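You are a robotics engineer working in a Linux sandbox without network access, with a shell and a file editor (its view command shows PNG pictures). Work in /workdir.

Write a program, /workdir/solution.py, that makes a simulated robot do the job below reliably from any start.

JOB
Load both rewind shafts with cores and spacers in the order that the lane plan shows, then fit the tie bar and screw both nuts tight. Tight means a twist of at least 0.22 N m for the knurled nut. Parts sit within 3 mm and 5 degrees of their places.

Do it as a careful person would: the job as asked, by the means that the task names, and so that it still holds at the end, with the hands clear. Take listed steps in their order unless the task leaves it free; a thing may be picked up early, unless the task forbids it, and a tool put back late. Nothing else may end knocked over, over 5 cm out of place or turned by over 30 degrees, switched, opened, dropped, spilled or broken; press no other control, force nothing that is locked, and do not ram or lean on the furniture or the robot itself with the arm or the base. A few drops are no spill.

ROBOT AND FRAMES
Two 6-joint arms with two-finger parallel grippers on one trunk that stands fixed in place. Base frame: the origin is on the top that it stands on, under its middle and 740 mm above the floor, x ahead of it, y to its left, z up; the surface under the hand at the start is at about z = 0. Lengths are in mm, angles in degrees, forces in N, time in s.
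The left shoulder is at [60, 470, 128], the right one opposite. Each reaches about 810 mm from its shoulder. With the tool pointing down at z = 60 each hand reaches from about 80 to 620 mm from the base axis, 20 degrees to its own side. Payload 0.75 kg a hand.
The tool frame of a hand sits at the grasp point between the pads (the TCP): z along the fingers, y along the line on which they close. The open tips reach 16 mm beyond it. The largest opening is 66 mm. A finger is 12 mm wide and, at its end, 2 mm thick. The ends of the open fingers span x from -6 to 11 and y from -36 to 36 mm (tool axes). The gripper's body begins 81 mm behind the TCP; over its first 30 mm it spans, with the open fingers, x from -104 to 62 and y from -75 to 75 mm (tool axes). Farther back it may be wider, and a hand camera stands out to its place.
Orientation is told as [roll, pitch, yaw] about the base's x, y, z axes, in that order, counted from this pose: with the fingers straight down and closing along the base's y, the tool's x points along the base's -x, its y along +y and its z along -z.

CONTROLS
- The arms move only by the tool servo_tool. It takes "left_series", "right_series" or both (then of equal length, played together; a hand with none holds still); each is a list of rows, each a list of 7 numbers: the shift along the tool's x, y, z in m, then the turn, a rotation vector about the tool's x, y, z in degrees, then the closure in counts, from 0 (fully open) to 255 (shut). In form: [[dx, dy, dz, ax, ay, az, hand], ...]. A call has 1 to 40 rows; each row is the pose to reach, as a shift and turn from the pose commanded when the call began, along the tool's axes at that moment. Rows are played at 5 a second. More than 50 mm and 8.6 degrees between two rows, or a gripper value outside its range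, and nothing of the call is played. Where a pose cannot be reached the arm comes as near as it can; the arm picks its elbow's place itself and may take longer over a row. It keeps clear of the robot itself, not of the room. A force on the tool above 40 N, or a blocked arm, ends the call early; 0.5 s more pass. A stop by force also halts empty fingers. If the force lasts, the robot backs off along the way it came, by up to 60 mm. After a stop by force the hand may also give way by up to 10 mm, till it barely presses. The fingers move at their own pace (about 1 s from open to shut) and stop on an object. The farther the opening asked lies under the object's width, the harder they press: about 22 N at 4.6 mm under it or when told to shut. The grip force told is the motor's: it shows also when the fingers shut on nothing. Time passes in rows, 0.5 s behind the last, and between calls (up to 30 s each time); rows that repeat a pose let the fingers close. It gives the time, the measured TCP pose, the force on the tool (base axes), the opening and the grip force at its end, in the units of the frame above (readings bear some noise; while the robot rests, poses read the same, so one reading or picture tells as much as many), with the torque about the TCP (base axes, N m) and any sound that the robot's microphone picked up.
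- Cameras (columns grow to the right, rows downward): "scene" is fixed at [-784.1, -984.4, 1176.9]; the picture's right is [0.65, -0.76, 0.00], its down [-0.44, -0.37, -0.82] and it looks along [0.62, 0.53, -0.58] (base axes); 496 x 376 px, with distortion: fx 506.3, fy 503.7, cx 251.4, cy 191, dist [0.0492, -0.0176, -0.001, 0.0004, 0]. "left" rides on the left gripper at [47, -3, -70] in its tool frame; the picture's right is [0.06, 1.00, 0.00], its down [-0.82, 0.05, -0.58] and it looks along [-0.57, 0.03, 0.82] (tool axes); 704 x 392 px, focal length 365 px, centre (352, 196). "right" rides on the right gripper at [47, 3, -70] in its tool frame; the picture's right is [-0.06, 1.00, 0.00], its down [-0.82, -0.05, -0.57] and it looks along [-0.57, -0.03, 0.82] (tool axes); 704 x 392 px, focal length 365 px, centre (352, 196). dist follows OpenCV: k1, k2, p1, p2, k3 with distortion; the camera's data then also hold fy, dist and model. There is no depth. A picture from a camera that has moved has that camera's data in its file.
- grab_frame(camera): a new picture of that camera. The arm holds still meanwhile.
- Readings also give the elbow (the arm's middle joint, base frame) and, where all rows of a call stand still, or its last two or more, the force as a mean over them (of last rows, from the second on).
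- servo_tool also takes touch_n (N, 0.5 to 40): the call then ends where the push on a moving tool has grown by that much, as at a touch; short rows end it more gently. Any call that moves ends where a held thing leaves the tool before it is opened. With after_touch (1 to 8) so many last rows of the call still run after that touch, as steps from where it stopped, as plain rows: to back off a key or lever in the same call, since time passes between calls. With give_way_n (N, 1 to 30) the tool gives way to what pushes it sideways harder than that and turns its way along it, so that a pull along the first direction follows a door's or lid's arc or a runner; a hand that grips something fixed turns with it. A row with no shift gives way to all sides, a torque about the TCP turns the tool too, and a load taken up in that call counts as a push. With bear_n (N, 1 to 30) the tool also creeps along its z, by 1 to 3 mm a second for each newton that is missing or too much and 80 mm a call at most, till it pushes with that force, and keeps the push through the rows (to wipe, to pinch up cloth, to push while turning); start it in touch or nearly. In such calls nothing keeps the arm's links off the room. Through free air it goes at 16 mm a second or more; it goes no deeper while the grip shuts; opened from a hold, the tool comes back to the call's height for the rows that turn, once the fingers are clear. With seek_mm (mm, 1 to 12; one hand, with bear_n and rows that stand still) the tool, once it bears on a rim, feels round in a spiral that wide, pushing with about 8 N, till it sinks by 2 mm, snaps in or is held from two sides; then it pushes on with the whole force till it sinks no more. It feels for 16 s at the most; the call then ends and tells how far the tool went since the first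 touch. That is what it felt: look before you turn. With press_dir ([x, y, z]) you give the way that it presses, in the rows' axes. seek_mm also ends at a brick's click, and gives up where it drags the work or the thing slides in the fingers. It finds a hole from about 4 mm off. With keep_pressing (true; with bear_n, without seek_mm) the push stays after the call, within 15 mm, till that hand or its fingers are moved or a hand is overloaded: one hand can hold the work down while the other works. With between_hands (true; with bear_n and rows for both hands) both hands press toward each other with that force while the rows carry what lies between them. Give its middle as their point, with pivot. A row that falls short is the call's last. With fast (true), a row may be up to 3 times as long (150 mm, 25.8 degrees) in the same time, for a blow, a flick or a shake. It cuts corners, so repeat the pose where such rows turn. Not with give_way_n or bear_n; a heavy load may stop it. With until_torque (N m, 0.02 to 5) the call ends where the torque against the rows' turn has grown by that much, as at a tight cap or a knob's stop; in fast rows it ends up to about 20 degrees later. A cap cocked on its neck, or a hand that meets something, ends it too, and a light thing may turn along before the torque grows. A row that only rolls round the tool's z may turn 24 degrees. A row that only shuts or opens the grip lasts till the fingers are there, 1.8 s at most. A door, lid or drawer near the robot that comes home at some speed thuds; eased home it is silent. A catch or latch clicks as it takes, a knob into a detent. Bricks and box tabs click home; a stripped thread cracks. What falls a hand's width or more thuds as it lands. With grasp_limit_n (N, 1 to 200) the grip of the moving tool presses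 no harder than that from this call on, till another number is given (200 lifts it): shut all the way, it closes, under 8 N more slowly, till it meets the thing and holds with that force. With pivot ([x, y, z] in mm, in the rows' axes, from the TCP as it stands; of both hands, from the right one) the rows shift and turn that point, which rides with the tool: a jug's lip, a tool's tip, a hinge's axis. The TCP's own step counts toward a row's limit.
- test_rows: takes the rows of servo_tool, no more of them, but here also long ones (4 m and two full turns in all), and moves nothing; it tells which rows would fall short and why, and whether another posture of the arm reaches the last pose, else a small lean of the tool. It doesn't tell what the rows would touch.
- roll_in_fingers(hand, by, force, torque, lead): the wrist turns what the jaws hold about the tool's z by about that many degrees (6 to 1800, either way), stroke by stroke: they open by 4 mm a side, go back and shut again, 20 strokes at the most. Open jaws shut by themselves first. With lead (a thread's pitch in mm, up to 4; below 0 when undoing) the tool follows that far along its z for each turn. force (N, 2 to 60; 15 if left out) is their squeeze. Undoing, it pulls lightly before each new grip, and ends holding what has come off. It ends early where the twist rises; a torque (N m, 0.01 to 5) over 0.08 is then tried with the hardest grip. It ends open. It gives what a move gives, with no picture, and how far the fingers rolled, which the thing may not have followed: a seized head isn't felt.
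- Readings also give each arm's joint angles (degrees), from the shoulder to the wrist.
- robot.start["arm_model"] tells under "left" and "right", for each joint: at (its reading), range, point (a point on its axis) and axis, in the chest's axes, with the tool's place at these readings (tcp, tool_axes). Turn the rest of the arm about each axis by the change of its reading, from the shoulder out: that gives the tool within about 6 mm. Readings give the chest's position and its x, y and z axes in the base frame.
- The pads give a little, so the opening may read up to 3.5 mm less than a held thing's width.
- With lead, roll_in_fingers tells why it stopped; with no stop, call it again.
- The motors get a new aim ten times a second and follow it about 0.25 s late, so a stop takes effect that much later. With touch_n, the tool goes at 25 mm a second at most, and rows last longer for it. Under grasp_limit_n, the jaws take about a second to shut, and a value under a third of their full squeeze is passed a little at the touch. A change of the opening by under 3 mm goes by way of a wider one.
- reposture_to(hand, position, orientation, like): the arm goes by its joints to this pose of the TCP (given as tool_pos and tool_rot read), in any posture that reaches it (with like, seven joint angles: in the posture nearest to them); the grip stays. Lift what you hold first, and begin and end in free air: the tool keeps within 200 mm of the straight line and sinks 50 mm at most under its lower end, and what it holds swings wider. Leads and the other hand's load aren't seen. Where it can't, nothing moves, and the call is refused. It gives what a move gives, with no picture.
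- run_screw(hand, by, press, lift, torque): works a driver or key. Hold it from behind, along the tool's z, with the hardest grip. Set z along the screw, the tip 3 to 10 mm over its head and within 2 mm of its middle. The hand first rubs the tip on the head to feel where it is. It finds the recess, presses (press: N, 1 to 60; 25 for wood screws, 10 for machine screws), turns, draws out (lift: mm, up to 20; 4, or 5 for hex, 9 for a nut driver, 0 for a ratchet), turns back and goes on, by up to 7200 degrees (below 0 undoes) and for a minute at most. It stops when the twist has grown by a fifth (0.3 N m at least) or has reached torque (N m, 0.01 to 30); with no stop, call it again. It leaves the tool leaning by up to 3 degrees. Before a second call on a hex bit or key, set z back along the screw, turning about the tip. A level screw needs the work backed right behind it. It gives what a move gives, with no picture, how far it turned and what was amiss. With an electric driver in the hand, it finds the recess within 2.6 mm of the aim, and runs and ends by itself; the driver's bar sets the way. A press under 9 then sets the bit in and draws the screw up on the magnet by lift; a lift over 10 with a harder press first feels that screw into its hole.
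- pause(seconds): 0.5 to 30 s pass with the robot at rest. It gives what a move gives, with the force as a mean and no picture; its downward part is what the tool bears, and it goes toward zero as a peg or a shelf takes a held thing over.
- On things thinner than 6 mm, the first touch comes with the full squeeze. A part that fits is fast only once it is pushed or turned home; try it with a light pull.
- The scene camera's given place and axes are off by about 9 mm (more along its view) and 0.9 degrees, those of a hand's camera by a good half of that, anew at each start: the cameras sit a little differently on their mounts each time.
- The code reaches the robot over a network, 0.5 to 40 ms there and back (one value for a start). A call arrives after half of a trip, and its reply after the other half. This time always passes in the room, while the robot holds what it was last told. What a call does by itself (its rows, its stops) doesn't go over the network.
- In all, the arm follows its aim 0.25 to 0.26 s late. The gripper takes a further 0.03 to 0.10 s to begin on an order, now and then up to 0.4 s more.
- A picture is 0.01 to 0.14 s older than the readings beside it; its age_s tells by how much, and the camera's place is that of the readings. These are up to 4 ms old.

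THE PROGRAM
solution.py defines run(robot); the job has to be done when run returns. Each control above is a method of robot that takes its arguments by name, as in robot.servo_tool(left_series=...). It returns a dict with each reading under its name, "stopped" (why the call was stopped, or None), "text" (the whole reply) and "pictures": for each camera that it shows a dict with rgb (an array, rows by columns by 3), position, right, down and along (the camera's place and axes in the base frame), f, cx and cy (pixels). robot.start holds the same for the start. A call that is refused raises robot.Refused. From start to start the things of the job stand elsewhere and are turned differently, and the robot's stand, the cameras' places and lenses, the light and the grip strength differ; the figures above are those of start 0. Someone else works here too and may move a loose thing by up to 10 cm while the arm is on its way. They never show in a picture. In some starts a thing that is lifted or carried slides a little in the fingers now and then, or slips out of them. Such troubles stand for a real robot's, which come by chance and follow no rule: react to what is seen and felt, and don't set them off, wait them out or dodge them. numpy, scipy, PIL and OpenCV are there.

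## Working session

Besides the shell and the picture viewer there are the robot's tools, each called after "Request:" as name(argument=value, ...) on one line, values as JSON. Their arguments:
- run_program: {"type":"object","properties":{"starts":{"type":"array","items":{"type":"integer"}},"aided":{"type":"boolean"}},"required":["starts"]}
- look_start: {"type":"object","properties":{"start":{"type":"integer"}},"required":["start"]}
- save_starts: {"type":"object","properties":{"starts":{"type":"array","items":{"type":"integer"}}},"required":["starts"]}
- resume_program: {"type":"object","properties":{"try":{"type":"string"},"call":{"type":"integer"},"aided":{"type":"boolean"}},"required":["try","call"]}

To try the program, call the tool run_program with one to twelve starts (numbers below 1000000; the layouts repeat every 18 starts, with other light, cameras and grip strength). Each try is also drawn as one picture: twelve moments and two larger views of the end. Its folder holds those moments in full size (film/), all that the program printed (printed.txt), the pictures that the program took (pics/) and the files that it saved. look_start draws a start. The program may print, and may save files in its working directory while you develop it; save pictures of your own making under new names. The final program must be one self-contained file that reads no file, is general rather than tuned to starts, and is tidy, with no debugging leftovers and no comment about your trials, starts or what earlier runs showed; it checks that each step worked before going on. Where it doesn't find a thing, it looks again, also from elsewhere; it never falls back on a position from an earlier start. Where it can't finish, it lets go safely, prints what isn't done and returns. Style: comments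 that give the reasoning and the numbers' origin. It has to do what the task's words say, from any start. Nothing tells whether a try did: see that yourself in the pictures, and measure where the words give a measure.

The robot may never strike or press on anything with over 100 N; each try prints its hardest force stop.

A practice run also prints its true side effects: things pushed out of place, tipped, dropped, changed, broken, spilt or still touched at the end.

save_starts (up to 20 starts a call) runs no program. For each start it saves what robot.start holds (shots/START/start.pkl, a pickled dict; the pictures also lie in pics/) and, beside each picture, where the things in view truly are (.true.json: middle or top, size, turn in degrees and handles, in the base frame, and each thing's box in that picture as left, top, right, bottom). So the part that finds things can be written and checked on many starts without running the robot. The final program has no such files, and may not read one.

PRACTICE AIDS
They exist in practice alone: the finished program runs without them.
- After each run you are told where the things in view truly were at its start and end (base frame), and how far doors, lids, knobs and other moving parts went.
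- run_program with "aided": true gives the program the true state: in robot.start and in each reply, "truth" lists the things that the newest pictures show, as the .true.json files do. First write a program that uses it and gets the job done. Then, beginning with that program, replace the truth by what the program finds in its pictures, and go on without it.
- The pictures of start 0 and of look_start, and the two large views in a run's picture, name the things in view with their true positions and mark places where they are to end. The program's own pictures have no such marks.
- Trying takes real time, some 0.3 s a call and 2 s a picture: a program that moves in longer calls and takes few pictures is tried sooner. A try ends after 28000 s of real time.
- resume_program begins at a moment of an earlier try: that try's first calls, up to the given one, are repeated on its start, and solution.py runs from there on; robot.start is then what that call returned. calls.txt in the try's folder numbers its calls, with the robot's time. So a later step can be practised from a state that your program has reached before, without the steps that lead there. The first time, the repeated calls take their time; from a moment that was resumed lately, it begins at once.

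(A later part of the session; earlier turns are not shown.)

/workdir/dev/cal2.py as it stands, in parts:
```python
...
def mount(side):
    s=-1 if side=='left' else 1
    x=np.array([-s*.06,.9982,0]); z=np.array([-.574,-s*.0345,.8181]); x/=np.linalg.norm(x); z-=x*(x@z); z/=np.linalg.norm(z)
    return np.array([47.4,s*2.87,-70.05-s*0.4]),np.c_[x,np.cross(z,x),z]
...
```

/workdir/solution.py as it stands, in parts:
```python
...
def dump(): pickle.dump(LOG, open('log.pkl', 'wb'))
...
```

```bash
mkdir -p /workdir/src && cd /workdir && cat > src/10_head.py <<'EOF'
"""Load two rewind shafts by the lane plan, fit the tie bar and tighten both nuts.

The arms' readings are off by degrees, so the program first surveys the table with both hand
cameras and fits each arm's errors to the round parts that it sees. All later moves go through
that fit. Every part is looked at again just before it is gripped, measured in the fingers
before it is fitted, and checked once it has been let go.

Lengths are in mm and angles in degrees, in the base frame unless said otherwise.
"""
import itertools
from collections import namedtuple

import cv2
import numpy as np
from numpy.linalg import norm
from scipy.ndimage import gaussian_filter1d
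from scipy.optimize import least_squares
from scipy.spatial.transform import Rotation

# ---------------------------------------------------------------------------------------------
# The things of the job, as measured in the hand cameras' pictures
# ---------------------------------------------------------------------------------------------

# A round thing's outline: a tube with these radii and this height, whose foot lies at `foot`.
Round = namedtuple('Round', 'name colour outer inner height foot')
CORES = {h: Round(f'core {h} mm', 'brown', 23.5, 19.6, h, 0) for h in (15, 22, 30)}
SPACERS = {colour: Round(f'spacer {h} mm', colour, 26.0, 19.6, h, 0)
           for colour, h in (('yellow', 15), ('blue', 22), ('red', 30))}
NUT = Round('nut', 'black', 18.0, 0, 12, 5)            # the knurled head, on a 5 mm hub
COLLARS = {'A': Round('collar A', 'green', 34.0, 0, 5.5, 13),
           'B': Round('collar B', 'black', 34.0, 0, 5.5, 13)}
ROUNDS = [*CORES.values(), *SPACERS.values(), NUT, *COLLARS.values()]

SHAFT_PITCH = 116.0                # between the shafts, and between the bar's holes
SHAFT_RADIUS = 19.0                # it tapers to 15.5 over its last 10 mm
SEAT_Z, SHAFT_TOP_Z, STUD_TOP_Z = 18.5, 122.5, 146.5
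PLATE_HALF = np.array([115.0, 55.0, 6.5])
BAR_HALF = np.array([84.0, 17.0, 6.0])
BAR_HOLE_RADIUS = 6.0
THREAD_LEAD = 1.5                  # M10
BOARD_LEAN = 27.0                  # the lane plan and the leaflet lean back from the upright

X, Y, Z = np.eye(3)


class Trouble(Exception):
    """A step did not work."""


EOF
cat > src/20_kin.py <<'EOF'
# ---------------------------------------------------------------------------------------------
# Geometry and kinematics
# ---------------------------------------------------------------------------------------------

# Link sizes from robot.start["arm_model"]. The left arm is the right one's mirror image.
SIDES = ('left', 'right')
MIRROR = {'left': -1, 'right': 1}
SHOULDER = {'left': np.array([60.0, 470.0, 128.0]), 'right': np.array([60.0, -470.0, 128.0])}
UPPER_ARM = np.array([59.55, 0.0, 300.0])
FOREARM, WRIST_TO_TCP = 300.0, 199.7
JOINT_LOW = np.array([-170, -95, 20, -170, 10, -168])      # some degrees inside the true ranges,
JOINT_HIGH = np.array([170, 66, 168, 170, 122, 168])       # and short of a stretched elbow
FINGERS_DOWN = np.diag([-1.0, 1.0, -1.0])


def turn(axis, degrees):
    """Matrix of a turn about a unit axis; an array of angles gives an array of matrices."""
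    angle = np.radians(degrees)[..., None, None]
    cross = np.array([[0, -axis[2], axis[1]], [axis[2], 0, -axis[0]], [-axis[1], axis[0], 0]])
    return np.eye(3) + np.sin(angle) * cross + (1 - np.cos(angle)) * (cross @ cross)


def from_rotvec(degrees):
    return cv2.Rodrigues(np.radians(np.array(degrees, float)))[0]


def to_rotvec(matrix):
    return Rotation.from_matrix(matrix).as_rotvec(degrees=True)


def unit(vector):
    return vector / norm(vector, axis=-1, keepdims=True)


def bearing(vector):
    return np.degrees(np.arctan2(vector[1], vector[0]))


def wrapped(degrees, period=360):
    return (degrees + period / 2) % period - period / 2


def at_height(place, z):
    return np.array([place[0], place[1], z], float)


def hand_axes(yaw, lean=0.0):
    """Tool axes with the camera looking toward `yaw` and the fingers leaning that way."""
    return turn(Z, yaw) @ turn(Y, -lean) @ FINGERS_DOWN


def link_frames(side, q):
    """Places of the elbow and the wrist, and the axes after each joint, for angles (..., 6)."""
    m = MIRROR[side]
    frames = [np.eye(3)]
    for i, axis in enumerate((m * Z, Y, Y, m * Z, Y, m * Z)):
        frames.append(frames[-1] @ turn(axis, q[..., i]))
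    elbow = SHOULDER[side] + frames[2] @ UPPER_ARM
    return elbow, elbow + FOREARM * frames[3][..., 2], frames[1:]


def forward(side, q):
    """The TCP's place and axes as the robot reads them."""
    _, wrist, frames = link_frames(side, q)
    return wrist + WRIST_TO_TCP * frames[5][..., 2], frames[5]


def inverse(side, place, axes):
    """Joint angles for a pose as read, elbow up. Out of reach, the arm comes out stretched."""
    m = MIRROR[side]
    wrist = place - WRIST_TO_TCP * axes[:, 2] - SHOULDER[side]
    span, upper = norm(wrist), norm(UPPER_ARM)
    crank = np.degrees(np.arctan2(UPPER_ARM[0], UPPER_ARM[2]))
    bend, lift = np.degrees(np.arccos(np.clip(
        [(span ** 2 - upper ** 2 - FOREARM ** 2) / (2 * upper * FOREARM),
         (span ** 2 + upper ** 2 - FOREARM ** 2) / (2 * upper * span)], -1, 1)))
    waist = bearing(wrist)
    shoulder = np.degrees(np.arctan2(norm(wrist[:2]), wrist[2])) - lift - crank
    elbow = bend + crank
    rest = (turn(Z, waist) @ turn(Y, shoulder + elbow)).T @ axes
    return np.array([m * waist, shoulder, elbow, m * bearing(rest[:, 2]),
                     np.degrees(np.arccos(np.clip(rest[2, 2], -1, 1))),
                     m * bearing([-rest[2, 0], rest[2, 1]])])


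def reachable(q):
    return bool(np.all((q >= JOINT_LOW) & (q <= JOINT_HIGH)))


class ArmErrors:
    """How an arm and its camera truly stand against their readings; `World.adjust` fits it."""

    # Expected size of each value: the joints' zeros (the wrist's give the 2 to 6 degrees that
    # the task tells of), their sag per 100 mm of the hand's lever, the stand's shift and tilt,
    # and the camera's shift and turn on its mount.
    SPREAD = np.array([0.6, 0.4, 0.6, 2.5, 2.5, 2.5, 0.08, 0.15, 0.5, 0.5,
                       5, 3, 3, 0.3, 0.3, 3.5, 3.5, 5.5, 0.4, 0.4, 0.4])

    def __init__(self, side, camera_place, camera_axes, values=None):
        self.side, self.given_mount = side, (camera_place, camera_axes)
        self.values = np.zeros(len(self.SPREAD)) if values is None else values
        self.zeros, self.sag, self.shift, tilt, moved, turned = np.split(
            self.values, [6, 10, 13, 15, 18])
        self.tilt = from_rotvec([*tilt, 0])
        self.mount = camera_place + moved, from_rotvec(turned) @ camera_axes   # tool frame

    def changed(self, step):
        return ArmErrors(self.side, *self.given_mount, self.values + step)

    def joint_errors(self, q):
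        elbow, wrist, frames = link_frames(self.side, q)
        hand = wrist + 85 * frames[5][..., 2]               # about the hand's centre of mass
        joints = ((SHOULDER[self.side], frames[1][..., 1], 400), (elbow, frames[2][..., 1], 280),
                  (wrist, frames[3][..., 2], 0), (wrist, frames[4][..., 1], 0))
        errors = np.zeros(np.shape(q)) + self.zeros
        for i, (point, axis, usual) in enumerate(joints):
            arm = hand - point
            lever = arm[..., 0] * axis[..., 1] - arm[..., 1] * axis[..., 0]
            errors[..., i + 1] += self.sag[i] * (lever - usual) / 100
        return errors

    def tool(self, q):
        """The TCP's true place and axes at these joint readings."""
        place, axes = forward(self.side, q + self.joint_errors(q))
        foot = SHOULDER[self.side]
        return foot + self.shift + (place - foot) @ self.tilt.T, self.tilt @ axes

    def camera(self, q):
        place, axes = self.tool(q)
        return place + axes @ self.mount[0], axes @ self.mount[1]

    def joints(self, place, axes):
        """The joint readings at which the TCP truly has this pose."""
        foot = SHOULDER[self.side]
        q = inverse(self.side, foot + (place - foot - self.shift) @ self.tilt, self.tilt.T @ axes)
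        return q - self.joint_errors(q - self.zeros)


EOF
cat > src/50_arm.py <<'EOF'
# ---------------------------------------------------------------------------------------------
# Moving an arm
# ---------------------------------------------------------------------------------------------

OPEN, SHUT = 0, 255
FULL_GAP = 66.0
PINCH = np.array([3.5, 0.0, 15.0])     # the fingers toe in, so they grip here, at their tips


class Arm:
    """One arm, moved by joint angles, with its friction allowed for.

    A joint stays put till its command has run ahead by `drag`, and hangs off it by `hang`.
    Both begin at what the readings show on average, and are learnt further in each free move.
    """

    def __init__(self, robot, side, world):
        self.robot, self.side, self.world = robot, side, world
        self.hang = np.array([0.0, 0.5, -0.2, 0.0, 0.65, 0.0])
        self.drag = np.array([0.2, 0.8, 0.4, 0.3, 0.2, 0.3])
        self.doubt = np.tile(np.diag([0.6, 0.4]), (6, 1, 1))     # of those two, against the noise
        self.heading = np.zeros(6)         # which way each joint last went, from -1 to 1
        self.grip = OPEN
        self.read(robot.start)
        self.command = self.q - self.hang * [0, 0, 0, 0, 1, 0]   # at rest only the wrist hangs

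    def read(self, reply):
        self.reply = reply
        self.q = inverse(self.side, *read_pose(reply, self.side))
        self.gap = reply[f'{self.side}_finger_gap']

    @property
    def errors(self):
        return self.world.errors[self.side]

    def pose(self, point=PINCH):
        """Where this point of the tool truly is, and the tool's axes."""
        place, axes = self.errors.tool(self.q)
        return place + axes @ point, axes

    def joints(self, place, axes, point=PINCH):
        return self.errors.joints(place - axes @ point, axes)

    def play(self, commands, **options):
        """Play joint commands as rows. False if the call ended early."""
        place, axes = forward(self.side, self.command)
        places, turns = forward(self.side, np.array(commands))
        rows = np.c_[(places - place) @ axes / 1000, to_rotvec(axes.T @ turns)]
        rows = [[*row, self.grip] for row in rows.tolist()]
        self.read(self.robot.servo_tool(**{f'{self.side}_series': rows}, **options))
        whole = not self.reply['stopped'] and 'out of reach' not in self.reply['text']
        self.command = np.array(commands[-1]) if whole else self.q.copy()
        return whole

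    def follow(self, path, speed=35.0, learn=True):
        """Go through these joint angles at `speed` mm a row. False if it was stopped."""
        stops, last = [self.command], self.q
        for q in path:
            self.heading = np.clip(self.heading + 2 * (q - last) / self.drag, -1, 1)
            stops.append(q - self.hang + self.drag * self.heading)
            last = q
        stops = np.clip(stops, JOINT_LOW - 4, JOINT_HIGH + 3)
        places, turns = forward(self.side, stops)
        angles = norm(to_rotvec(turns[:-1].transpose(0, 2, 1) @ turns[1:]), axis=1)
        # A row may turn 8.6 degrees. The last two rows are short, so that nothing overshoots.
        cost = np.r_[0, np.cumsum(np.maximum(norm(np.diff(places, axis=0), axis=1) / speed,
                                             angles / 7.5) + 1e-6)]
        steps = np.r_[np.ones(int(cost[-1] + 0.2)), 0.6, 0.25, 0]
        marks = np.cumsum(steps) / steps.sum() * cost[-1]
        rows = np.array([np.interp(marks, cost, column) for column in stops.T]).T
        # 22 rows keep a call's rotation vectors under half a turn.
        for part in np.array_split(rows, -(-len(rows) // 22)):
            if not self.play(part):
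                return False
        if learn:
            self.learn_friction()
        return True

    def learn_friction(self):
        """One step of recursive least squares on: reading - command = hang - drag * heading."""
        for j in range(6):
            terms = np.array([1.0, -self.heading[j]])
            miss = self.q[j] - self.command[j] - terms @ (self.hang[j], self.drag[j])
            gain = self.doubt[j] @ terms / (1 + terms @ self.doubt[j] @ terms)
            self.hang[j] += gain[0] * np.clip(miss, -1, 1)
            self.drag[j] = np.clip(self.drag[j] + gain[1] * np.clip(miss, -1, 1), 0.1, 1.5)
            self.doubt[j] += np.diag([0.04, 0.02]) - np.outer(gain, terms @ self.doubt[j])

    def swing(self, q):
        """The straight way in joint angles from here to `q`, in steps of 3 degrees."""
        return np.linspace(self.q, q, int(np.abs(q - self.q).max() / 3) + 2)[1:]

    def shoot(self):
        picture = self.robot.grab_frame(camera=self.side)['pictures'][self.side]
        return Shot(self.side, picture, self.errors.given_mount)


def read_pose(reply, side):
    angles = Rotation.from_euler('xyz', reply[f'{side}_tool_rot'], degrees=True)
    return np.array(reply[f'{side}_tool_pos']), angles.as_matrix() @ FINGERS_DOWN


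EOF
cat > dev/rec.py <<'EOF'


# ---- development recorder ----
import pickle, contextlib, traceback, time, sys, builtins
LOG = []
class Rec:
    def __init__(s, robot): s.r = robot; s.start = robot.start; s.Refused = robot.Refused; LOG.append(('start', {}, robot.start))
    def __getattr__(s, n):
        f = getattr(s.r, n)
        def g(**k):
            r = f(**k); LOG.append((n, k, r)); return r
        return g
np.set_printoptions(precision=2, suppress=True, linewidth=200)
_out = None
def dbg(*a):
    global _out
    _out = _out or open('out.txt', 'w')
    t = next((r['time_s'] for n, k, r in LOG[::-1] if 'time_s' in r), 0)
    builtins.print(f'[{len(LOG)-1} {t:.0f}s]', *[np.round(x, 2) if isinstance(x, float) else x for x in a], file=_out, flush=True)
_run = run
def run(robot):
    t0 = time.time(); c0 = time.process_time()
    try: _run(Rec(robot))
    except BaseException:
        dbg(traceback.format_exc()); raise
    finally:
        pickle.dump(LOG, open('log.pkl', 'wb')); dbg('real', time.time() - t0, 'cpu', time.process_time() - c0)
EOF
cat src/10_head.py src/20_kin.py src/50_arm.py > solution.py; cat >> solution.py <<'EOF'
SURVEY = ((340, 360, -150, 0), (380, 180, -135, 0), (320, 240, -75, -12), (180, 270, -90, -12), (200, 120, -15, -12), (180, 240, 0, -12), (340, 150, 70, -12), (320, 200, 95, -12), (260, 510, -30, -12))
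class W: pass
def run(robot):
    w=W(); w.errors={s:ArmErrors(s,np.zeros(3),np.eye(3)) for s in SIDES}
    arms={s:Arm(robot,s,w) for s in SIDES}
    def go(a,x,y,z,yaw,lean):
        m=-MIRROR[a.side]; p=np.array([x,m*y,z]); q=a.joints(p,hand_axes(m*yaw,lean)); assert reachable(q),q
        ok=a.follow(a.swing(q)); dbg(a.side,ok,a.q-q,a.pose()[0]-p,'hang',a.hang,'drag',a.drag)
    go(arms['right'],260,510,290,0,0)
    for a in arms.values():
        for x,y,yaw,lean in SURVEY:
            go(a,x,y,290,yaw,lean); robot.grab_frame(camera=a.side)
        for v in ((300,270,250,0,15),(290,130,200,-55,20),(300,60,195,-50,0),(330,90,195,-100,0)):
            go(a,*v); robot.grab_frame(camera=a.side)
        go(a,260,510,290,0,0)
EOF
cat dev/rec.py >> solution.py
```

```text
(no output)
```

Request:
run_program(starts=[1,2,3,4,5,6,8,9,10,11,12,13], aided=true)

```text
start 1: the program ran to its end; ended at 85 s after 57 calls; force stops 0; side effects: none; picture: runs/006_start1/film.png
truly, at the start (base frame, mm): narrow core middle [114.0, 124.0, 8.0], turned 27.0 degrees; narrow spacer middle [193.0, -184.0, 8.0], turned -154.0 degrees; medium spacer middle [403.0, -211.0, 11.0], turned -114.0 degrees; medium core middle [426.0, 314.0, 11.0], turned -30.0 degrees; narrow core middle [512.0, -85.0, 8.0], turned -84.0 degrees; narrow spacer middle [169.0, -289.0, 8.0], turned 157.0 degrees; wide spacer middle [534.0, 50.0, 15.0], turned -144.0 degrees; wide core middle [111.0, -48.0, 15.0], turned 80.0 degrees; medium core middle [482.0, -368.0, 11.0], turned 89.0 degrees; medium spacer middle [475.0, 159.0, 11.0], turned -35.0 degrees; tie bar middle [245.0, 23.0, 6.0], turned 94.0 degrees; knurled nut middle [251.0, -304.0, 9.0], turned 80.0 degrees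; leaflet middle [643.0, 317.0, 133.0], turned -93.0 degrees
truly, at the end (base frame, mm): narrow core middle [114.0, 124.0, 8.0], turned 27.0 degrees; narrow spacer middle [193.0, -184.0, 8.0], turned -154.0 degrees; medium spacer middle [403.0, -211.0, 11.0], turned -114.0 degrees; medium core middle [426.0, 314.0, 11.0], turned -30.0 degrees; narrow core middle [512.0, -85.0, 8.0], turned -84.0 degrees; narrow spacer middle [169.0, -289.0, 8.0], turned 157.0 degrees; wide spacer middle [534.0, 50.0, 15.0], turned -144.0 degrees; wide core middle [111.0, -48.0, 15.0], turned 80.0 degrees; medium core middle [482.0, -368.0, 11.0], turned 89.0 degrees; medium spacer middle [475.0, 159.0, 11.0], turned -35.0 degrees; tie bar middle [245.0, 23.0, 6.0], turned 94.0 degrees; knurled nut middle [268.0, 282.0, 9.0], turned -42.0 degrees; knurled nut middle [251.0, -304.0, 9.0], turned 80.0 degrees

start 2: the program ran to its end; ended at 84 s after 57 calls; force stops 0; side effects: none; picture: runs/006_start2/film.png
truly, at the start (base frame, mm): narrow core middle [90.0, -85.0, 8.0], turned -42.0 degrees; narrow spacer middle [249.0, -170.0, 8.0], turned -165.0 degrees; medium spacer middle [285.0, -388.0, 11.0], turned 67.0 degrees; medium core middle [59.0, 139.0, 11.0], turned 17.0 degrees; narrow core middle [246.0, -33.0, 8.0], turned -164.0 degrees; narrow spacer middle [360.0, -239.0, 8.0], turned -64.0 degrees; wide spacer middle [466.0, -214.0, 15.0], turned 58.0 degrees; wide core middle [231.0, 58.0, 15.0], turned -149.0 degrees; medium core middle [420.0, -391.0, 11.0], turned -73.0 degrees; medium spacer middle [457.0, 324.0, 11.0], turned 112.0 degrees; tie bar middle [492.0, 96.0, 6.0], turned 104.0 degrees; knurled nut middle [301.0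, 191.0, 9.0], turned -117.0 degrees; knurled nut middle [531.0, -78.0, 9.0], turned 65.0 degrees; leaflet middle [663.0, 230.0, 133.0], turned -90.0 degrees
truly, at the end (base frame, mm): narrow core middle [90.0, -85.0, 8.0], turned -42.0 degrees; narrow spacer middle [249.0, -170.0, 8.0], turned -165.0 degrees; medium spacer middle [285.0, -388.0, 11.0], turned 67.0 degrees; medium core middle [59.0, 139.0, 11.0], turned 17.0 degrees; narrow core middle [246.0, -33.0, 8.0], turned -164.0 degrees; narrow spacer middle [360.0, -239.0, 8.0], turned -64.0 degrees; wide spacer middle [466.0, -214.0, 15.0], turned 58.0 degrees; wide core middle [231.0, 58.0, 15.0], turned -149.0 degrees; medium core middle [420.0, -391.0, 11.0], turned -73.0 degrees; tie bar middle [492.0, 96.0, 6.0], turned 104.0 degrees; knurled nut middle [301.0, 191.0, 9.0], turned -117.0 degrees; knurled nut middle [531.0, -78.0, 9.0], turned 65.0 degrees

start 3: the program ran to its end; ended at 85 s after 57 calls; force stops 0; side effects: none; picture: runs/006_start3/film.png
truly, at the start (base frame, mm): narrow core middle [207.0, 48.0, 8.0], turned 141.0 degrees; narrow spacer middle [357.0, -357.0, 8.0], turned -98.0 degrees; medium spacer middle [156.0, -71.0, 11.0], turned 137.0 degrees; medium core middle [85.0, 324.0, 11.0], turned -151.0 degrees; narrow core middle [391.0, 160.0, 8.0], turned 30.0 degrees; narrow spacer middle [508.0, -308.0, 8.0], turned 97.0 degrees; wide spacer middle [408.0, -205.0, 15.0], turned 37.0 degrees; wide core middle [372.0, 274.0, 15.0], turned 59.0 degrees; medium core middle [450.0, -10.0, 11.0], turned -87.0 degrees; medium spacer middle [459.0, 313.0, 11.0], turned 128.0 degrees; tie bar middle [263.0, -250.0, 6.0], turned 161.0 degrees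; knurled nut middle [299.0, 286.0, 9.0], turned -128.0 degrees; knurled nut middle [464.0, 58.0, 9.0], turned -105.0 degrees; leaflet middle [632.0, 210.0, 133.0], turned -90.0 degrees
truly, at the end (base frame, mm): narrow core middle [207.0, 48.0, 8.0], turned 141.0 degrees; narrow spacer middle [357.0, -357.0, 8.0], turned -98.0 degrees; medium spacer middle [156.0, -71.0, 11.0], turned 137.0 degrees; medium core middle [85.0, 324.0, 11.0], turned -151.0 degrees; narrow core middle [391.0, 160.0, 8.0], turned 30.0 degrees; narrow spacer middle [508.0, -308.0, 8.0], turned 97.0 degrees; wide spacer middle [408.0, -205.0, 15.0], turned 37.0 degrees; wide core middle [372.0, 274.0, 15.0], turned 59.0 degrees; medium core middle [450.0, -10.0, 11.0], turned -87.0 degrees; medium spacer middle [459.0, 313.0, 11.0], turned 128.0 degrees; tie bar middle [263.0, -250.0, 6.0], turned 161.0 degrees; knurled nut middle [299.0, 286.0, 9.0], turned -128.0 degrees; knurled nut middle [464.0, 58.0, 9.0], turned -105.0 degrees

start 4: the program ran to its end; ended at 84 s after 57 calls; force stops 0; side effects: none; picture: runs/006_start4/film.png
truly, at the start (base frame, mm): narrow spacer middle [485.0, -108.0, 8.0], turned 130.0 degrees; medium spacer middle [188.0, -166.0, 11.0], turned 152.0 degrees; medium core middle [453.0, 308.0, 11.0], turned -9.0 degrees; narrow core middle [243.0, 63.0, 8.0], turned 59.0 degrees; narrow spacer middle [292.0, -203.0, 8.0], turned 12.0 degrees; wide spacer middle [366.0, -372.0, 15.0], turned -106.0 degrees; wide core middle [363.0, 367.0, 15.0], turned 90.0 degrees; medium core middle [249.0, -404.0, 11.0], turned 23.0 degrees; medium spacer middle [468.0, 217.0, 11.0], turned 100.0 degrees; tie bar middle [149.0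, -41.0, 6.0], turned 15.0 degrees; knurled nut middle [472.0, 87.0, 9.0], turned -108.0 degrees; knurled nut middle [496.0, -286.0, 9.0], turned -96.0 degrees; leaflet middle [641.0, 217.0, 133.0], turned -95.0 degrees; lane plan middle [661.0, -224.0, 133.0], turned -89.0 degrees
truly, at the end (base frame, mm): narrow core middle [236.0, 249.0, 8.0], turned 151.0 degrees; narrow spacer middle [485.0, -108.0, 8.0], turned 130.0 degrees; medium spacer middle [188.0, -166.0, 11.0], turned 152.0 degrees; medium core middle [453.0, 308.0, 11.0], turned -9.0 degrees; narrow core middle [243.0, 63.0, 8.0], turned 59.0 degrees; narrow spacer middle [292.0, -203.0, 8.0], turned 12.0 degrees; wide spacer middle [366.0, -372.0, 15.0], turned -106.0 degrees; medium core middle [249.0, -404.0, 11.0], turned 23.0 degrees; medium spacer middle [468.0, 217.0, 11.0], turned 100.0 degrees; tie bar middle [149.0, -41.0, 6.0], turned 15.0 degrees; knurled nut middle [472.0, 87.0, 9.0], turned -108.0 degrees; knurled nut middle [496.0, -286.0, 9.0], turned -96.0 degrees

start 5: the program ran to its end; ended at 83 s after 57 calls; force stops 0; side effects: none; picture: runs/006_start5/film.png
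truly, at the start (base frame, mm): narrow core middle [72.0, -106.0, 8.0], turned 11.0 degrees; narrow spacer middle [249.0, -323.0, 8.0], turned -21.0 degrees; medium spacer middle [387.0, -297.0, 11.0], turned 81.0 degrees; medium core middle [423.0, 255.0, 11.0], turned 72.0 degrees; narrow core middle [176.0, -147.0, 8.0], turned -8.0 degrees; narrow spacer middle [258.0, -237.0, 8.0], turned 22.0 degrees; wide spacer middle [447.0, -376.0, 15.0], turned 169.0 degrees; wide core middle [268.0, 145.0, 15.0], turned 2.0 degrees; medium core middle [364.0, -455.0, 11.0], turned 110.0 degrees; medium spacer middle [490.0, 119.0, 11.0], turned -48.0 degrees; tie bar middle [499.0, -97.0, 6.0], turned 96.0 degrees; knurled nut middle [365.0, 139.0, 9.0], turned -7.0 degrees; knurled nut middle [456.0, -251.0, 9.0], turned 88.0 degrees; leaflet middle [666.0, 110.0, 133.0], turned -89.0 degrees; lane plan middle [622.0, -398.0, 133.0], turned -85.0 degrees
truly, at the end (base frame, mm): narrow core middle [72.0, -106.0, 8.0], turned 11.0 degrees; narrow spacer middle [249.0, -323.0, 8.0], turned -21.0 degrees; medium spacer middle [387.0, -297.0, 11.0], turned 81.0 degrees; narrow core middle [176.0, -147.0, 8.0], turned -8.0 degrees; narrow spacer middle [258.0, -237.0, 8.0], turned 22.0 degrees; wide spacer middle [447.0, -376.0, 15.0], turned 169.0 degrees; wide core middle [268.0, 145.0, 15.0], turned 2.0 degrees; medium core middle [364.0, -455.0, 11.0], turned 110.0 degrees; medium spacer middle [490.0, 119.0, 11.0], turned -48.0 degrees; tie bar middle [499.0, -97.0, 6.0], turned 96.0 degrees; knurled nut middle [365.0, 139.0, 9.0], turned -7.0 degrees; knurled nut middle [456.0, -251.0, 9.0], turned 88.0 degrees; lane plan middle [622.0, -398.0, 133.0], turned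 -85.0 degrees

start 6: the program ran to its end; ended at 82 s after 57 calls; force stops 0; side effects: none; picture: runs/006_start6/film.png
truly, at the start (base frame, mm): narrow core middle [435.0, 193.0, 8.0], turned -4.0 degrees; narrow spacer middle [345.0, -165.0, 8.0], turned -2.0 degrees; medium spacer middle [262.0, -212.0, 11.0], turned -150.0 degrees; medium core middle [403.0, 458.0, 11.0], turned 12.0 degrees; narrow core middle [471.0, 94.0, 8.0], turned 164.0 degrees; narrow spacer middle [416.0, -327.0, 8.0], turned 51.0 degrees; wide spacer middle [495.0, 0.0, 15.0], turned 103.0 degrees; wide core middle [210.0, 103.0, 15.0], turned -82.0 degrees; medium core middle [246.0, -318.0, 11.0], turned -172.0 degrees; medium spacer middle [171.0, 187.0, 11.0], turned -136.0 degrees; tie bar middle [185.0, -42.0, 6.0], turned 70.0 degrees; knurled nut middle [373.0, 312.0, 9.0], turned -115.0 degrees; knurled nut middle [484.0, -190.0, 9.0], turned 132.0 degrees; leaflet middle [661.0, 214.0, 133.0], turned -91.0 degrees
truly, at the end (base frame, mm): narrow core middle [435.0, 193.0, 8.0], turned -4.0 degrees; narrow spacer middle [345.0, -165.0, 8.0], turned -2.0 degrees; medium spacer middle [262.0, -212.0, 11.0], turned -150.0 degrees; medium core middle [403.0, 458.0, 11.0], turned 12.0 degrees; narrow core middle [471.0, 94.0, 8.0], turned 164.0 degrees; narrow spacer middle [416.0, -327.0, 8.0], turned 51.0 degrees; wide spacer middle [495.0, 0.0, 15.0], turned 103.0 degrees; wide core middle [210.0, 103.0, 15.0], turned -82.0 degrees; medium core middle [246.0, -318.0, 11.0], turned -172.0 degrees; medium spacer middle [171.0, 187.0, 11.0], turned -136.0 degrees; tie bar middle [185.0, -42.0, 6.0], turned 70.0 degrees; knurled nut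 middle [373.0, 312.0, 9.0], turned -115.0 degrees; knurled nut middle [484.0, -190.0, 9.0], turned 132.0 degrees

start 8: the program ran to its end; ended at 84 s after 57 calls; force stops 0; side effects: none; picture: runs/006_start8/film.png
truly, at the start (base frame, mm): narrow core middle [214.0, 268.0, 8.0], turned 73.0 degrees; narrow spacer middle [371.0, -277.0, 8.0], turned -28.0 degrees; medium spacer middle [310.0, -84.0, 11.0], turned 162.0 degrees; medium core middle [84.0, 166.0, 11.0], turned -38.0 degrees; narrow core middle [470.0, 360.0, 8.0], turned 2.0 degrees; narrow spacer middle [221.0, -240.0, 8.0], turned 26.0 degrees; wide spacer middle [333.0, -172.0, 15.0], turned 27.0 degrees; wide core middle [478.0, 474.0, 15.0], turned -142.0 degrees; medium core middle [515.0, -66.0, 11.0], turned 167.0 degrees; medium spacer middle [394.0, 297.0, 11.0], turned 9.0 degrees; tie bar middle [201.0, 49.0, 6.0], turned -72.0 degrees; knurled nut middle [476.0, 83.0, 9.0], turned 141.0 degrees; knurled nut middle [465.0, -146.0, 9.0], turned 130.0 degrees; leaflet middle [663.0, 280.0, 133.0], turned -88.0 degrees; lane plan middle [663.0, -160.0, 133.0], turned -90.0 degrees
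truly, at the end (base frame, mm): narrow core middle [214.0, 268.0, 8.0], turned 73.0 degrees; narrow spacer middle [371.0, -277.0, 8.0], turned -28.0 degrees; medium spacer middle [310.0, -84.0, 11.0], turned 162.0 degrees; medium core middle [84.0, 166.0, 11.0], turned -38.0 degrees; narrow core middle [470.0, 360.0, 8.0], turned 2.0 degrees; narrow spacer middle [221.0, -240.0, 8.0], turned 26.0 degrees; wide spacer middle [333.0, -172.0, 15.0], turned 27.0 degrees; wide core middle [478.0, 474.0, 15.0], turned -142.0 degrees; medium core middle [515.0, -66.0, 11.0], turned 167.0 degrees; medium spacer middle [394.0, 297.0, 11.0], turned 9.0 degrees; tie bar middle [201.0, 49.0, 6.0], turned -72.0 degrees; knurled nut middle [476.0, 83.0, 9.0], turned 141.0 degrees; knurled nut middle [465.0, -146.0, 9.0], turned 130.0 degrees

start 9: the program ran to its end; ended at 84 s after 57 calls; force stops 0; side effects: none; picture: runs/006_start9/film.png
truly, at the start (base frame, mm): narrow core middle [512.0, 122.0, 8.0], turned -80.0 degrees; narrow spacer middle [308.0, -443.0, 8.0], turned 99.0 degrees; medium spacer middle [278.0, 187.0, 11.0], turned -137.0 degrees; medium core middle [79.0, 177.0, 11.0], turned -51.0 degrees; narrow core middle [481.0, 44.0, 8.0], turned -67.0 degrees; narrow spacer middle [313.0, -350.0, 8.0], turned 108.0 degrees; wide spacer middle [172.0, -230.0, 15.0], turned -135.0 degrees; wide core middle [312.0, 307.0, 15.0], turned -71.0 degrees; medium core middle [183.0, -147.0, 11.0], turned -175.0 degrees; medium spacer middle [392.0, 301.0, 11.0], turned -174.0 degrees; tie bar middle [458.0, -173.0, 6.0], turned -87.0 degrees; knurled nut middle [474.0, 206.0, 9.0], turned 6.0 degrees; knurled nut middle [376.0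, -206.0, 9.0], turned 97.0 degrees; leaflet middle [671.0, 231.0, 133.0], turned -90.0 degrees
truly, at the end (base frame, mm): narrow spacer middle [308.0, -443.0, 8.0], turned 99.0 degrees; medium spacer middle [278.0, 187.0, 11.0], turned -137.0 degrees; medium core middle [79.0, 177.0, 11.0], turned -51.0 degrees; narrow core middle [481.0, 44.0, 8.0], turned -67.0 degrees; narrow spacer middle [313.0, -350.0, 8.0], turned 108.0 degrees; wide spacer middle [172.0, -230.0, 15.0], turned -135.0 degrees; wide core middle [312.0, 307.0, 15.0], turned -71.0 degrees; medium core middle [183.0, -147.0, 11.0], turned -175.0 degrees; medium spacer middle [392.0, 301.0, 11.0], turned -174.0 degrees; tie bar middle [458.0, -173.0, 6.0], turned -87.0 degrees; knurled nut middle [474.0, 206.0, 9.0], turned 6.0 degrees; knurled nut middle [376.0, -206.0, 9.0], turned 97.0 degrees; lane plan middle [613.0, -331.0, 133.0], turned -85.0 degrees

start 10: the program ran to its end; ended at 84 s after 57 calls; force stops 0; side effects: none; picture: runs/006_start10/film.png
truly, at the start (base frame, mm): narrow core middle [168.0, 303.0, 8.0], turned -165.0 degrees; narrow spacer middle [75.0, -98.0, 8.0], turned -53.0 degrees; medium spacer middle [450.0, 17.0, 11.0], turned -42.0 degrees; medium core middle [425.0, 355.0, 11.0], turned 31.0 degrees; narrow core middle [248.0, 197.0, 8.0], turned 3.0 degrees; narrow spacer middle [204.0, -162.0, 8.0], turned 110.0 degrees; wide spacer middle [202.0, -28.0, 15.0], turned 68.0 degrees; wide core middle [256.0, 279.0, 15.0], turned 99.0 degrees; medium core middle [452.0, -126.0, 11.0], turned 167.0 degrees; medium spacer middle [418.0, 153.0, 11.0], turned -130.0 degrees; tie bar middle [102.0, 92.0, 6.0], turned -100.0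 degrees; knurled nut middle [196.0, 77.0, 9.0], turned 165.0 degrees; knurled nut middle [345.0, -175.0, 9.0], turned -70.0 degrees; leaflet middle [615.0, 202.0, 133.0], turned -92.0 degrees; lane plan middle [605.0, -210.0, 133.0], turned -90.0 degrees
truly, at the end (base frame, mm): narrow core middle [168.0, 303.0, 8.0], turned -165.0 degrees; narrow spacer middle [75.0, -98.0, 8.0], turned -53.0 degrees; medium spacer middle [450.0, 17.0, 11.0], turned -42.0 degrees; medium core middle [425.0, 355.0, 11.0], turned 31.0 degrees; narrow core middle [248.0, 197.0, 8.0], turned 3.0 degrees; narrow spacer middle [204.0, -162.0, 8.0], turned 110.0 degrees; wide spacer middle [202.0, -28.0, 15.0], turned 68.0 degrees; wide core middle [256.0, 279.0, 15.0], turned 99.0 degrees; medium core middle [452.0, -126.0, 11.0], turned 167.0 degrees; medium spacer middle [418.0, 153.0, 11.0], turned -130.0 degrees; tie bar middle [102.0, 92.0, 6.0], turned -100.0 degrees; knurled nut middle [196.0, 77.0, 9.0], turned 165.0 degrees; knurled nut middle [345.0, -175.0, 9.0], turned -70.0 degrees

start 11: the program ran to its end; ended at 85 s after 57 calls; force stops 0; side effects: none; picture: runs/006_start11/film.png
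truly, at the start (base frame, mm): narrow core middle [233.0, 125.0, 8.0], turned -104.0 degrees; narrow spacer middle [502.0, -164.0, 8.0], turned -52.0 degrees; medium spacer middle [362.0, -187.0, 11.0], turned 8.0 degrees; medium core middle [512.0, 147.0, 11.0], turned -56.0 degrees; narrow core middle [515.0, 288.0, 8.0], turned 44.0 degrees; narrow spacer middle [435.0, -281.0, 8.0], turned 98.0 degrees; wide spacer middle [252.0, -281.0, 15.0], turned 84.0 degrees; wide core middle [394.0, 152.0, 15.0], turned 147.0 degrees; medium core middle [332.0, -258.0, 11.0], turned 179.0 degrees; medium spacer middle [414.0, 285.0, 11.0], turned 68.0 degrees; tie bar middle [189.0, -93.0, 6.0], turned -115.0 degrees; knurled nut middle [455.0, 8.0, 9.0], turned -44.0 degrees; knurled nut middle [380.0, -385.0, 9.0], turned 33.0 degrees; leaflet middle [663.0, 230.0, 133.0], turned -90.0 degrees; lane plan middle [666.0, -268.0, 133.0], turned -89.0 degrees
truly, at the end (base frame, mm): narrow core middle [233.0, 125.0, 8.0], turned -104.0 degrees; narrow spacer middle [502.0, -164.0, 8.0], turned -52.0 degrees; medium spacer middle [362.0, -187.0, 11.0], turned 8.0 degrees; medium core middle [512.0, 147.0, 11.0], turned -56.0 degrees; narrow core middle [515.0, 288.0, 8.0], turned 44.0 degrees; narrow spacer middle [435.0, -281.0, 8.0], turned 98.0 degrees; wide spacer middle [252.0, -281.0, 15.0], turned 84.0 degrees; wide core middle [394.0, 152.0, 15.0], turned 147.0 degrees; medium core middle [332.0, -258.0, 11.0], turned 179.0 degrees; medium spacer middle [414.0, 285.0, 11.0], turned 68.0 degrees; tie bar middle [189.0, -93.0, 6.0], turned -115.0 degrees; knurled nut middle [455.0, 8.0, 9.0], turned -44.0 degrees; knurled nut middle [380.0, -385.0, 9.0],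 turned 33.0 degrees

start 12: the program ran to its end; ended at 83 s after 57 calls; force stops 0; side effects: none; picture: runs/006_start12/film.png
truly, at the start (base frame, mm): narrow core middle [184.0, -11.0, 8.0], turned 62.0 degrees; narrow spacer middle [213.0, -479.0, 8.0], turned -95.0 degrees; medium spacer middle [124.0, -310.0, 11.0], turned -75.0 degrees; medium core middle [454.0, 272.0, 11.0], turned 171.0 degrees; narrow core middle [378.0, 117.0, 8.0], turned -69.0 degrees; narrow spacer middle [442.0, -301.0, 8.0], turned -161.0 degrees; wide spacer middle [477.0, -149.0, 15.0], turned -109.0 degrees; wide core middle [318.0, 290.0, 15.0], turned 58.0 degrees; medium core middle [268.0, -255.0, 11.0], turned 177.0 degrees; medium spacer middle [495.0, 26.0, 11.0], turned 76.0 degrees; tie bar middle [129.0, -171.0, 6.0], turned -122.0 degrees; knurled nut middle [285.0, 21.0, 9.0], turned 17.0 degrees; knurled nut middle [475.0, -384.0, 9.0], turned 136.0 degrees; leaflet middle [667.0, 76.0, 133.0], turned -90.0 degrees
truly, at the end (base frame, mm): narrow core middle [184.0, -11.0, 8.0], turned 62.0 degrees; narrow spacer middle [213.0, -479.0, 8.0], turned -95.0 degrees; medium spacer middle [124.0, -310.0, 11.0], turned -75.0 degrees; medium core middle [454.0, 272.0, 11.0], turned 171.0 degrees; narrow core middle [378.0, 117.0, 8.0], turned -69.0 degrees; narrow spacer middle [442.0, -301.0, 8.0], turned -161.0 degrees; wide spacer middle [477.0, -149.0, 15.0], turned -109.0 degrees; wide core middle [318.0, 290.0, 15.0], turned 58.0 degrees; medium core middle [268.0, -255.0, 11.0], turned 177.0 degrees; medium spacer middle [495.0, 26.0, 11.0], turned 76.0 degrees; tie bar middle [129.0, -171.0, 6.0], turned -122.0 degrees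; knurled nut middle [285.0, 21.0, 9.0], turned 17.0 degrees; knurled nut middle [475.0, -384.0, 9.0], turned 136.0 degrees

start 13: the program ran to its end; ended at 83 s after 57 calls; force stops 0; side effects: none; picture: runs/006_start13/film.png
truly, at the start (base frame, mm): narrow core middle [446.0, -36.0, 8.0], turned -126.0 degrees; medium spacer middle [361.0, -370.0, 11.0], turned -123.0 degrees; medium core middle [215.0, 291.0, 11.0], turned -13.0 degrees; narrow core middle [293.0, 278.0, 8.0], turned 105.0 degrees; narrow spacer middle [59.0, -203.0, 8.0], turned -175.0 degrees; wide spacer middle [369.0, -237.0, 15.0], turned 96.0 degrees; wide core middle [434.0, 103.0, 15.0], turned 159.0 degrees; medium core middle [445.0, -190.0, 11.0], turned -31.0 degrees; medium spacer middle [422.0, 262.0, 11.0], turned 161.0 degrees; tie bar middle [137.0, 55.0, 6.0], turned -119.0 degrees; knurled nut middle [355.0, -149.0, 9.0], turned 37.0 degrees; leaflet middle [609.0, 255.0, 133.0], turned -93.0 degrees; lane plan middle [602.0, -186.0, 133.0], turned -90.0 degrees
truly, at the end (base frame, mm): narrow core middle [446.0, -36.0, 8.0], turned -126.0 degrees; narrow spacer middle [214.0, -166.0, 8.0], turned 124.0 degrees; medium spacer middle [361.0, -370.0, 11.0], turned -123.0 degrees; medium core middle [215.0, 291.0, 11.0], turned -13.0 degrees; narrow core middle [293.0, 278.0, 8.0], turned 105.0 degrees; narrow spacer middle [59.0, -203.0, 8.0], turned -175.0 degrees; wide spacer middle [369.0, -237.0, 15.0], turned 96.0 degrees; wide core middle [434.0, 103.0, 15.0], turned 159.0 degrees; medium core middle [445.0, -190.0, 11.0], turned -31.0 degrees; medium spacer middle [422.0, 262.0, 11.0], turned 161.0 degrees; tie bar middle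 [137.0, 55.0, 6.0], turned -119.0 degrees; knurled nut middle [355.0, -149.0, 9.0], turned 37.0 degrees
```

```bash
cd /workdir; cat runs/006_start2/out.txt | head -15
```

```text
[1 4s] right True [-2.11 -0.39 -0.39  0.65  0.31 -1.73] [-2.44 -4.86  3.36] hang [-0.3   0.38 -0.32  0.24  0.74 -0.3 ] drag [0.1  0.72 0.48 0.3  0.26 0.1 ]
[3 9s] left True [-0.56 -0.55  0.13  0.32  0.03 -0.28] [-1.21  2.35  2.2 ] hang [-0.17  0.34 -0.16  0.11  0.66 -0.08] drag [0.1  0.69 0.37 0.26 0.21 0.24]
[5 12s] left True [ 0.03 -0.52  0.66 -0.21 -0.35  0.05] [-0.66  1.28  0.71] hang [-0.16  0.19  0.02  0.06  0.56 -0.07] drag [0.1  0.81 0.52 0.21 0.28 0.23]
[7 14s] left True [-0.07 -0.01  0.35  0.07  0.05 -0.2 ] [-0.57  0.88 -1.41] hang [-0.17  0.19  0.1   0.07  0.57 -0.11] drag [0.11 0.8  0.46 0.23 0.28 0.26]
[9 16s] left True [ 0.39 -0.3  -0.3   0.08 -0.03  0.46] [-1.63 -0.9   2.49] hang [-0.11  0.13  0.05  0.09  0.56 -0.03] drag [0.1  0.77 0.5  0.21 0.27 0.21]
[11 20s] left True [ 0.44  0.12 -0.26 -0.36  0.25  0.39] [-1.55 -0.53  0.33] hang [-0.01  0.16 -0.01  0.03  0.61  0.03] drag [0.18 0.74 0.45 0.26 0.24 0.17]
[13 21s] left True [ 0.21 -0.53  0.12  0.12  0.08  0.22] [-2.42  1.03  1.94] hang [0.03 0.07 0.01 0.05 0.63 0.06] drag [0.21 0.68 0.44 0.25 0.25 0.14]
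[15 24s] left True [-0.42 -0.19  0.07  0.36 -0.31 -0.21] [1.71 0.81 1.41] hang [-0.04  0.03  0.02  0.1   0.58  0.03] drag [0.16 0.7  0.45 0.21 0.21 0.16]
[17 26s] left True [-0.11  0.58 -0.58 -0.24  0.46 -0.23] [ 2.12  0.3  -0.9 ] hang [-0.05  0.13 -0.08  0.05  0.65 -0.  ] drag [0.15 0.78 0.52 0.17 0.26 0.18]
[19 31s] left True [-1.2  -0.08 -0.23  0.23 -0.14 -1.32] [0.12 3.58 1.1 ] hang [-0.2   0.12 -0.11  0.09  0.62 -0.26] drag [0.1  0.77 0.55 0.2  0.28 0.1 ]
[21 33s] left True [ 0.27 -0.21  0.49 -0.22 -0.05  0.14] [-1.6   0.78 -1.59] hang [-0.14  0.08 -0.04  0.06  0.61 -0.24] drag [0.1  0.8  0.5  0.17 0.28 0.1 ]
[23 36s] left True [ 0.28 -0.19  0.23 -0.07 -0.15  0.48] [-1.84 -0.44  0.01] hang [-0.09  0.05  0.01  0.04  0.59 -0.14] drag [0.1  0.82 0.54 0.19 0.26 0.18]
[25 38s] left True [ 0.1  -0.15  0.56  0.12 -0.32 -0.08] [-1.48 -0.01 -1.59] hang [-0.07  0.02  0.1   0.06  0.52 -0.16] drag [0.1  0.84 0.61 0.17 0.31 0.19]
[27 40s] left True [ 0.19  0.61  0.39 -0.14 -0.15  0.48] [-0.91 -0.55 -6.96] hang [-0.04  0.14  0.17  0.04  0.5  -0.07] drag [0.13 0.92 0.56 0.16 0.29 0.26]
[29 44s] left True [-1.73 -0.27 -0.38  0.7   0.39 -1.53] [-2.1   3.34  2.88] hang [-0.2   0.09  0.11  0.14  0.57 -0.23] drag [0.1  0.89 0.6  0.1  0.24 0.38]
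```

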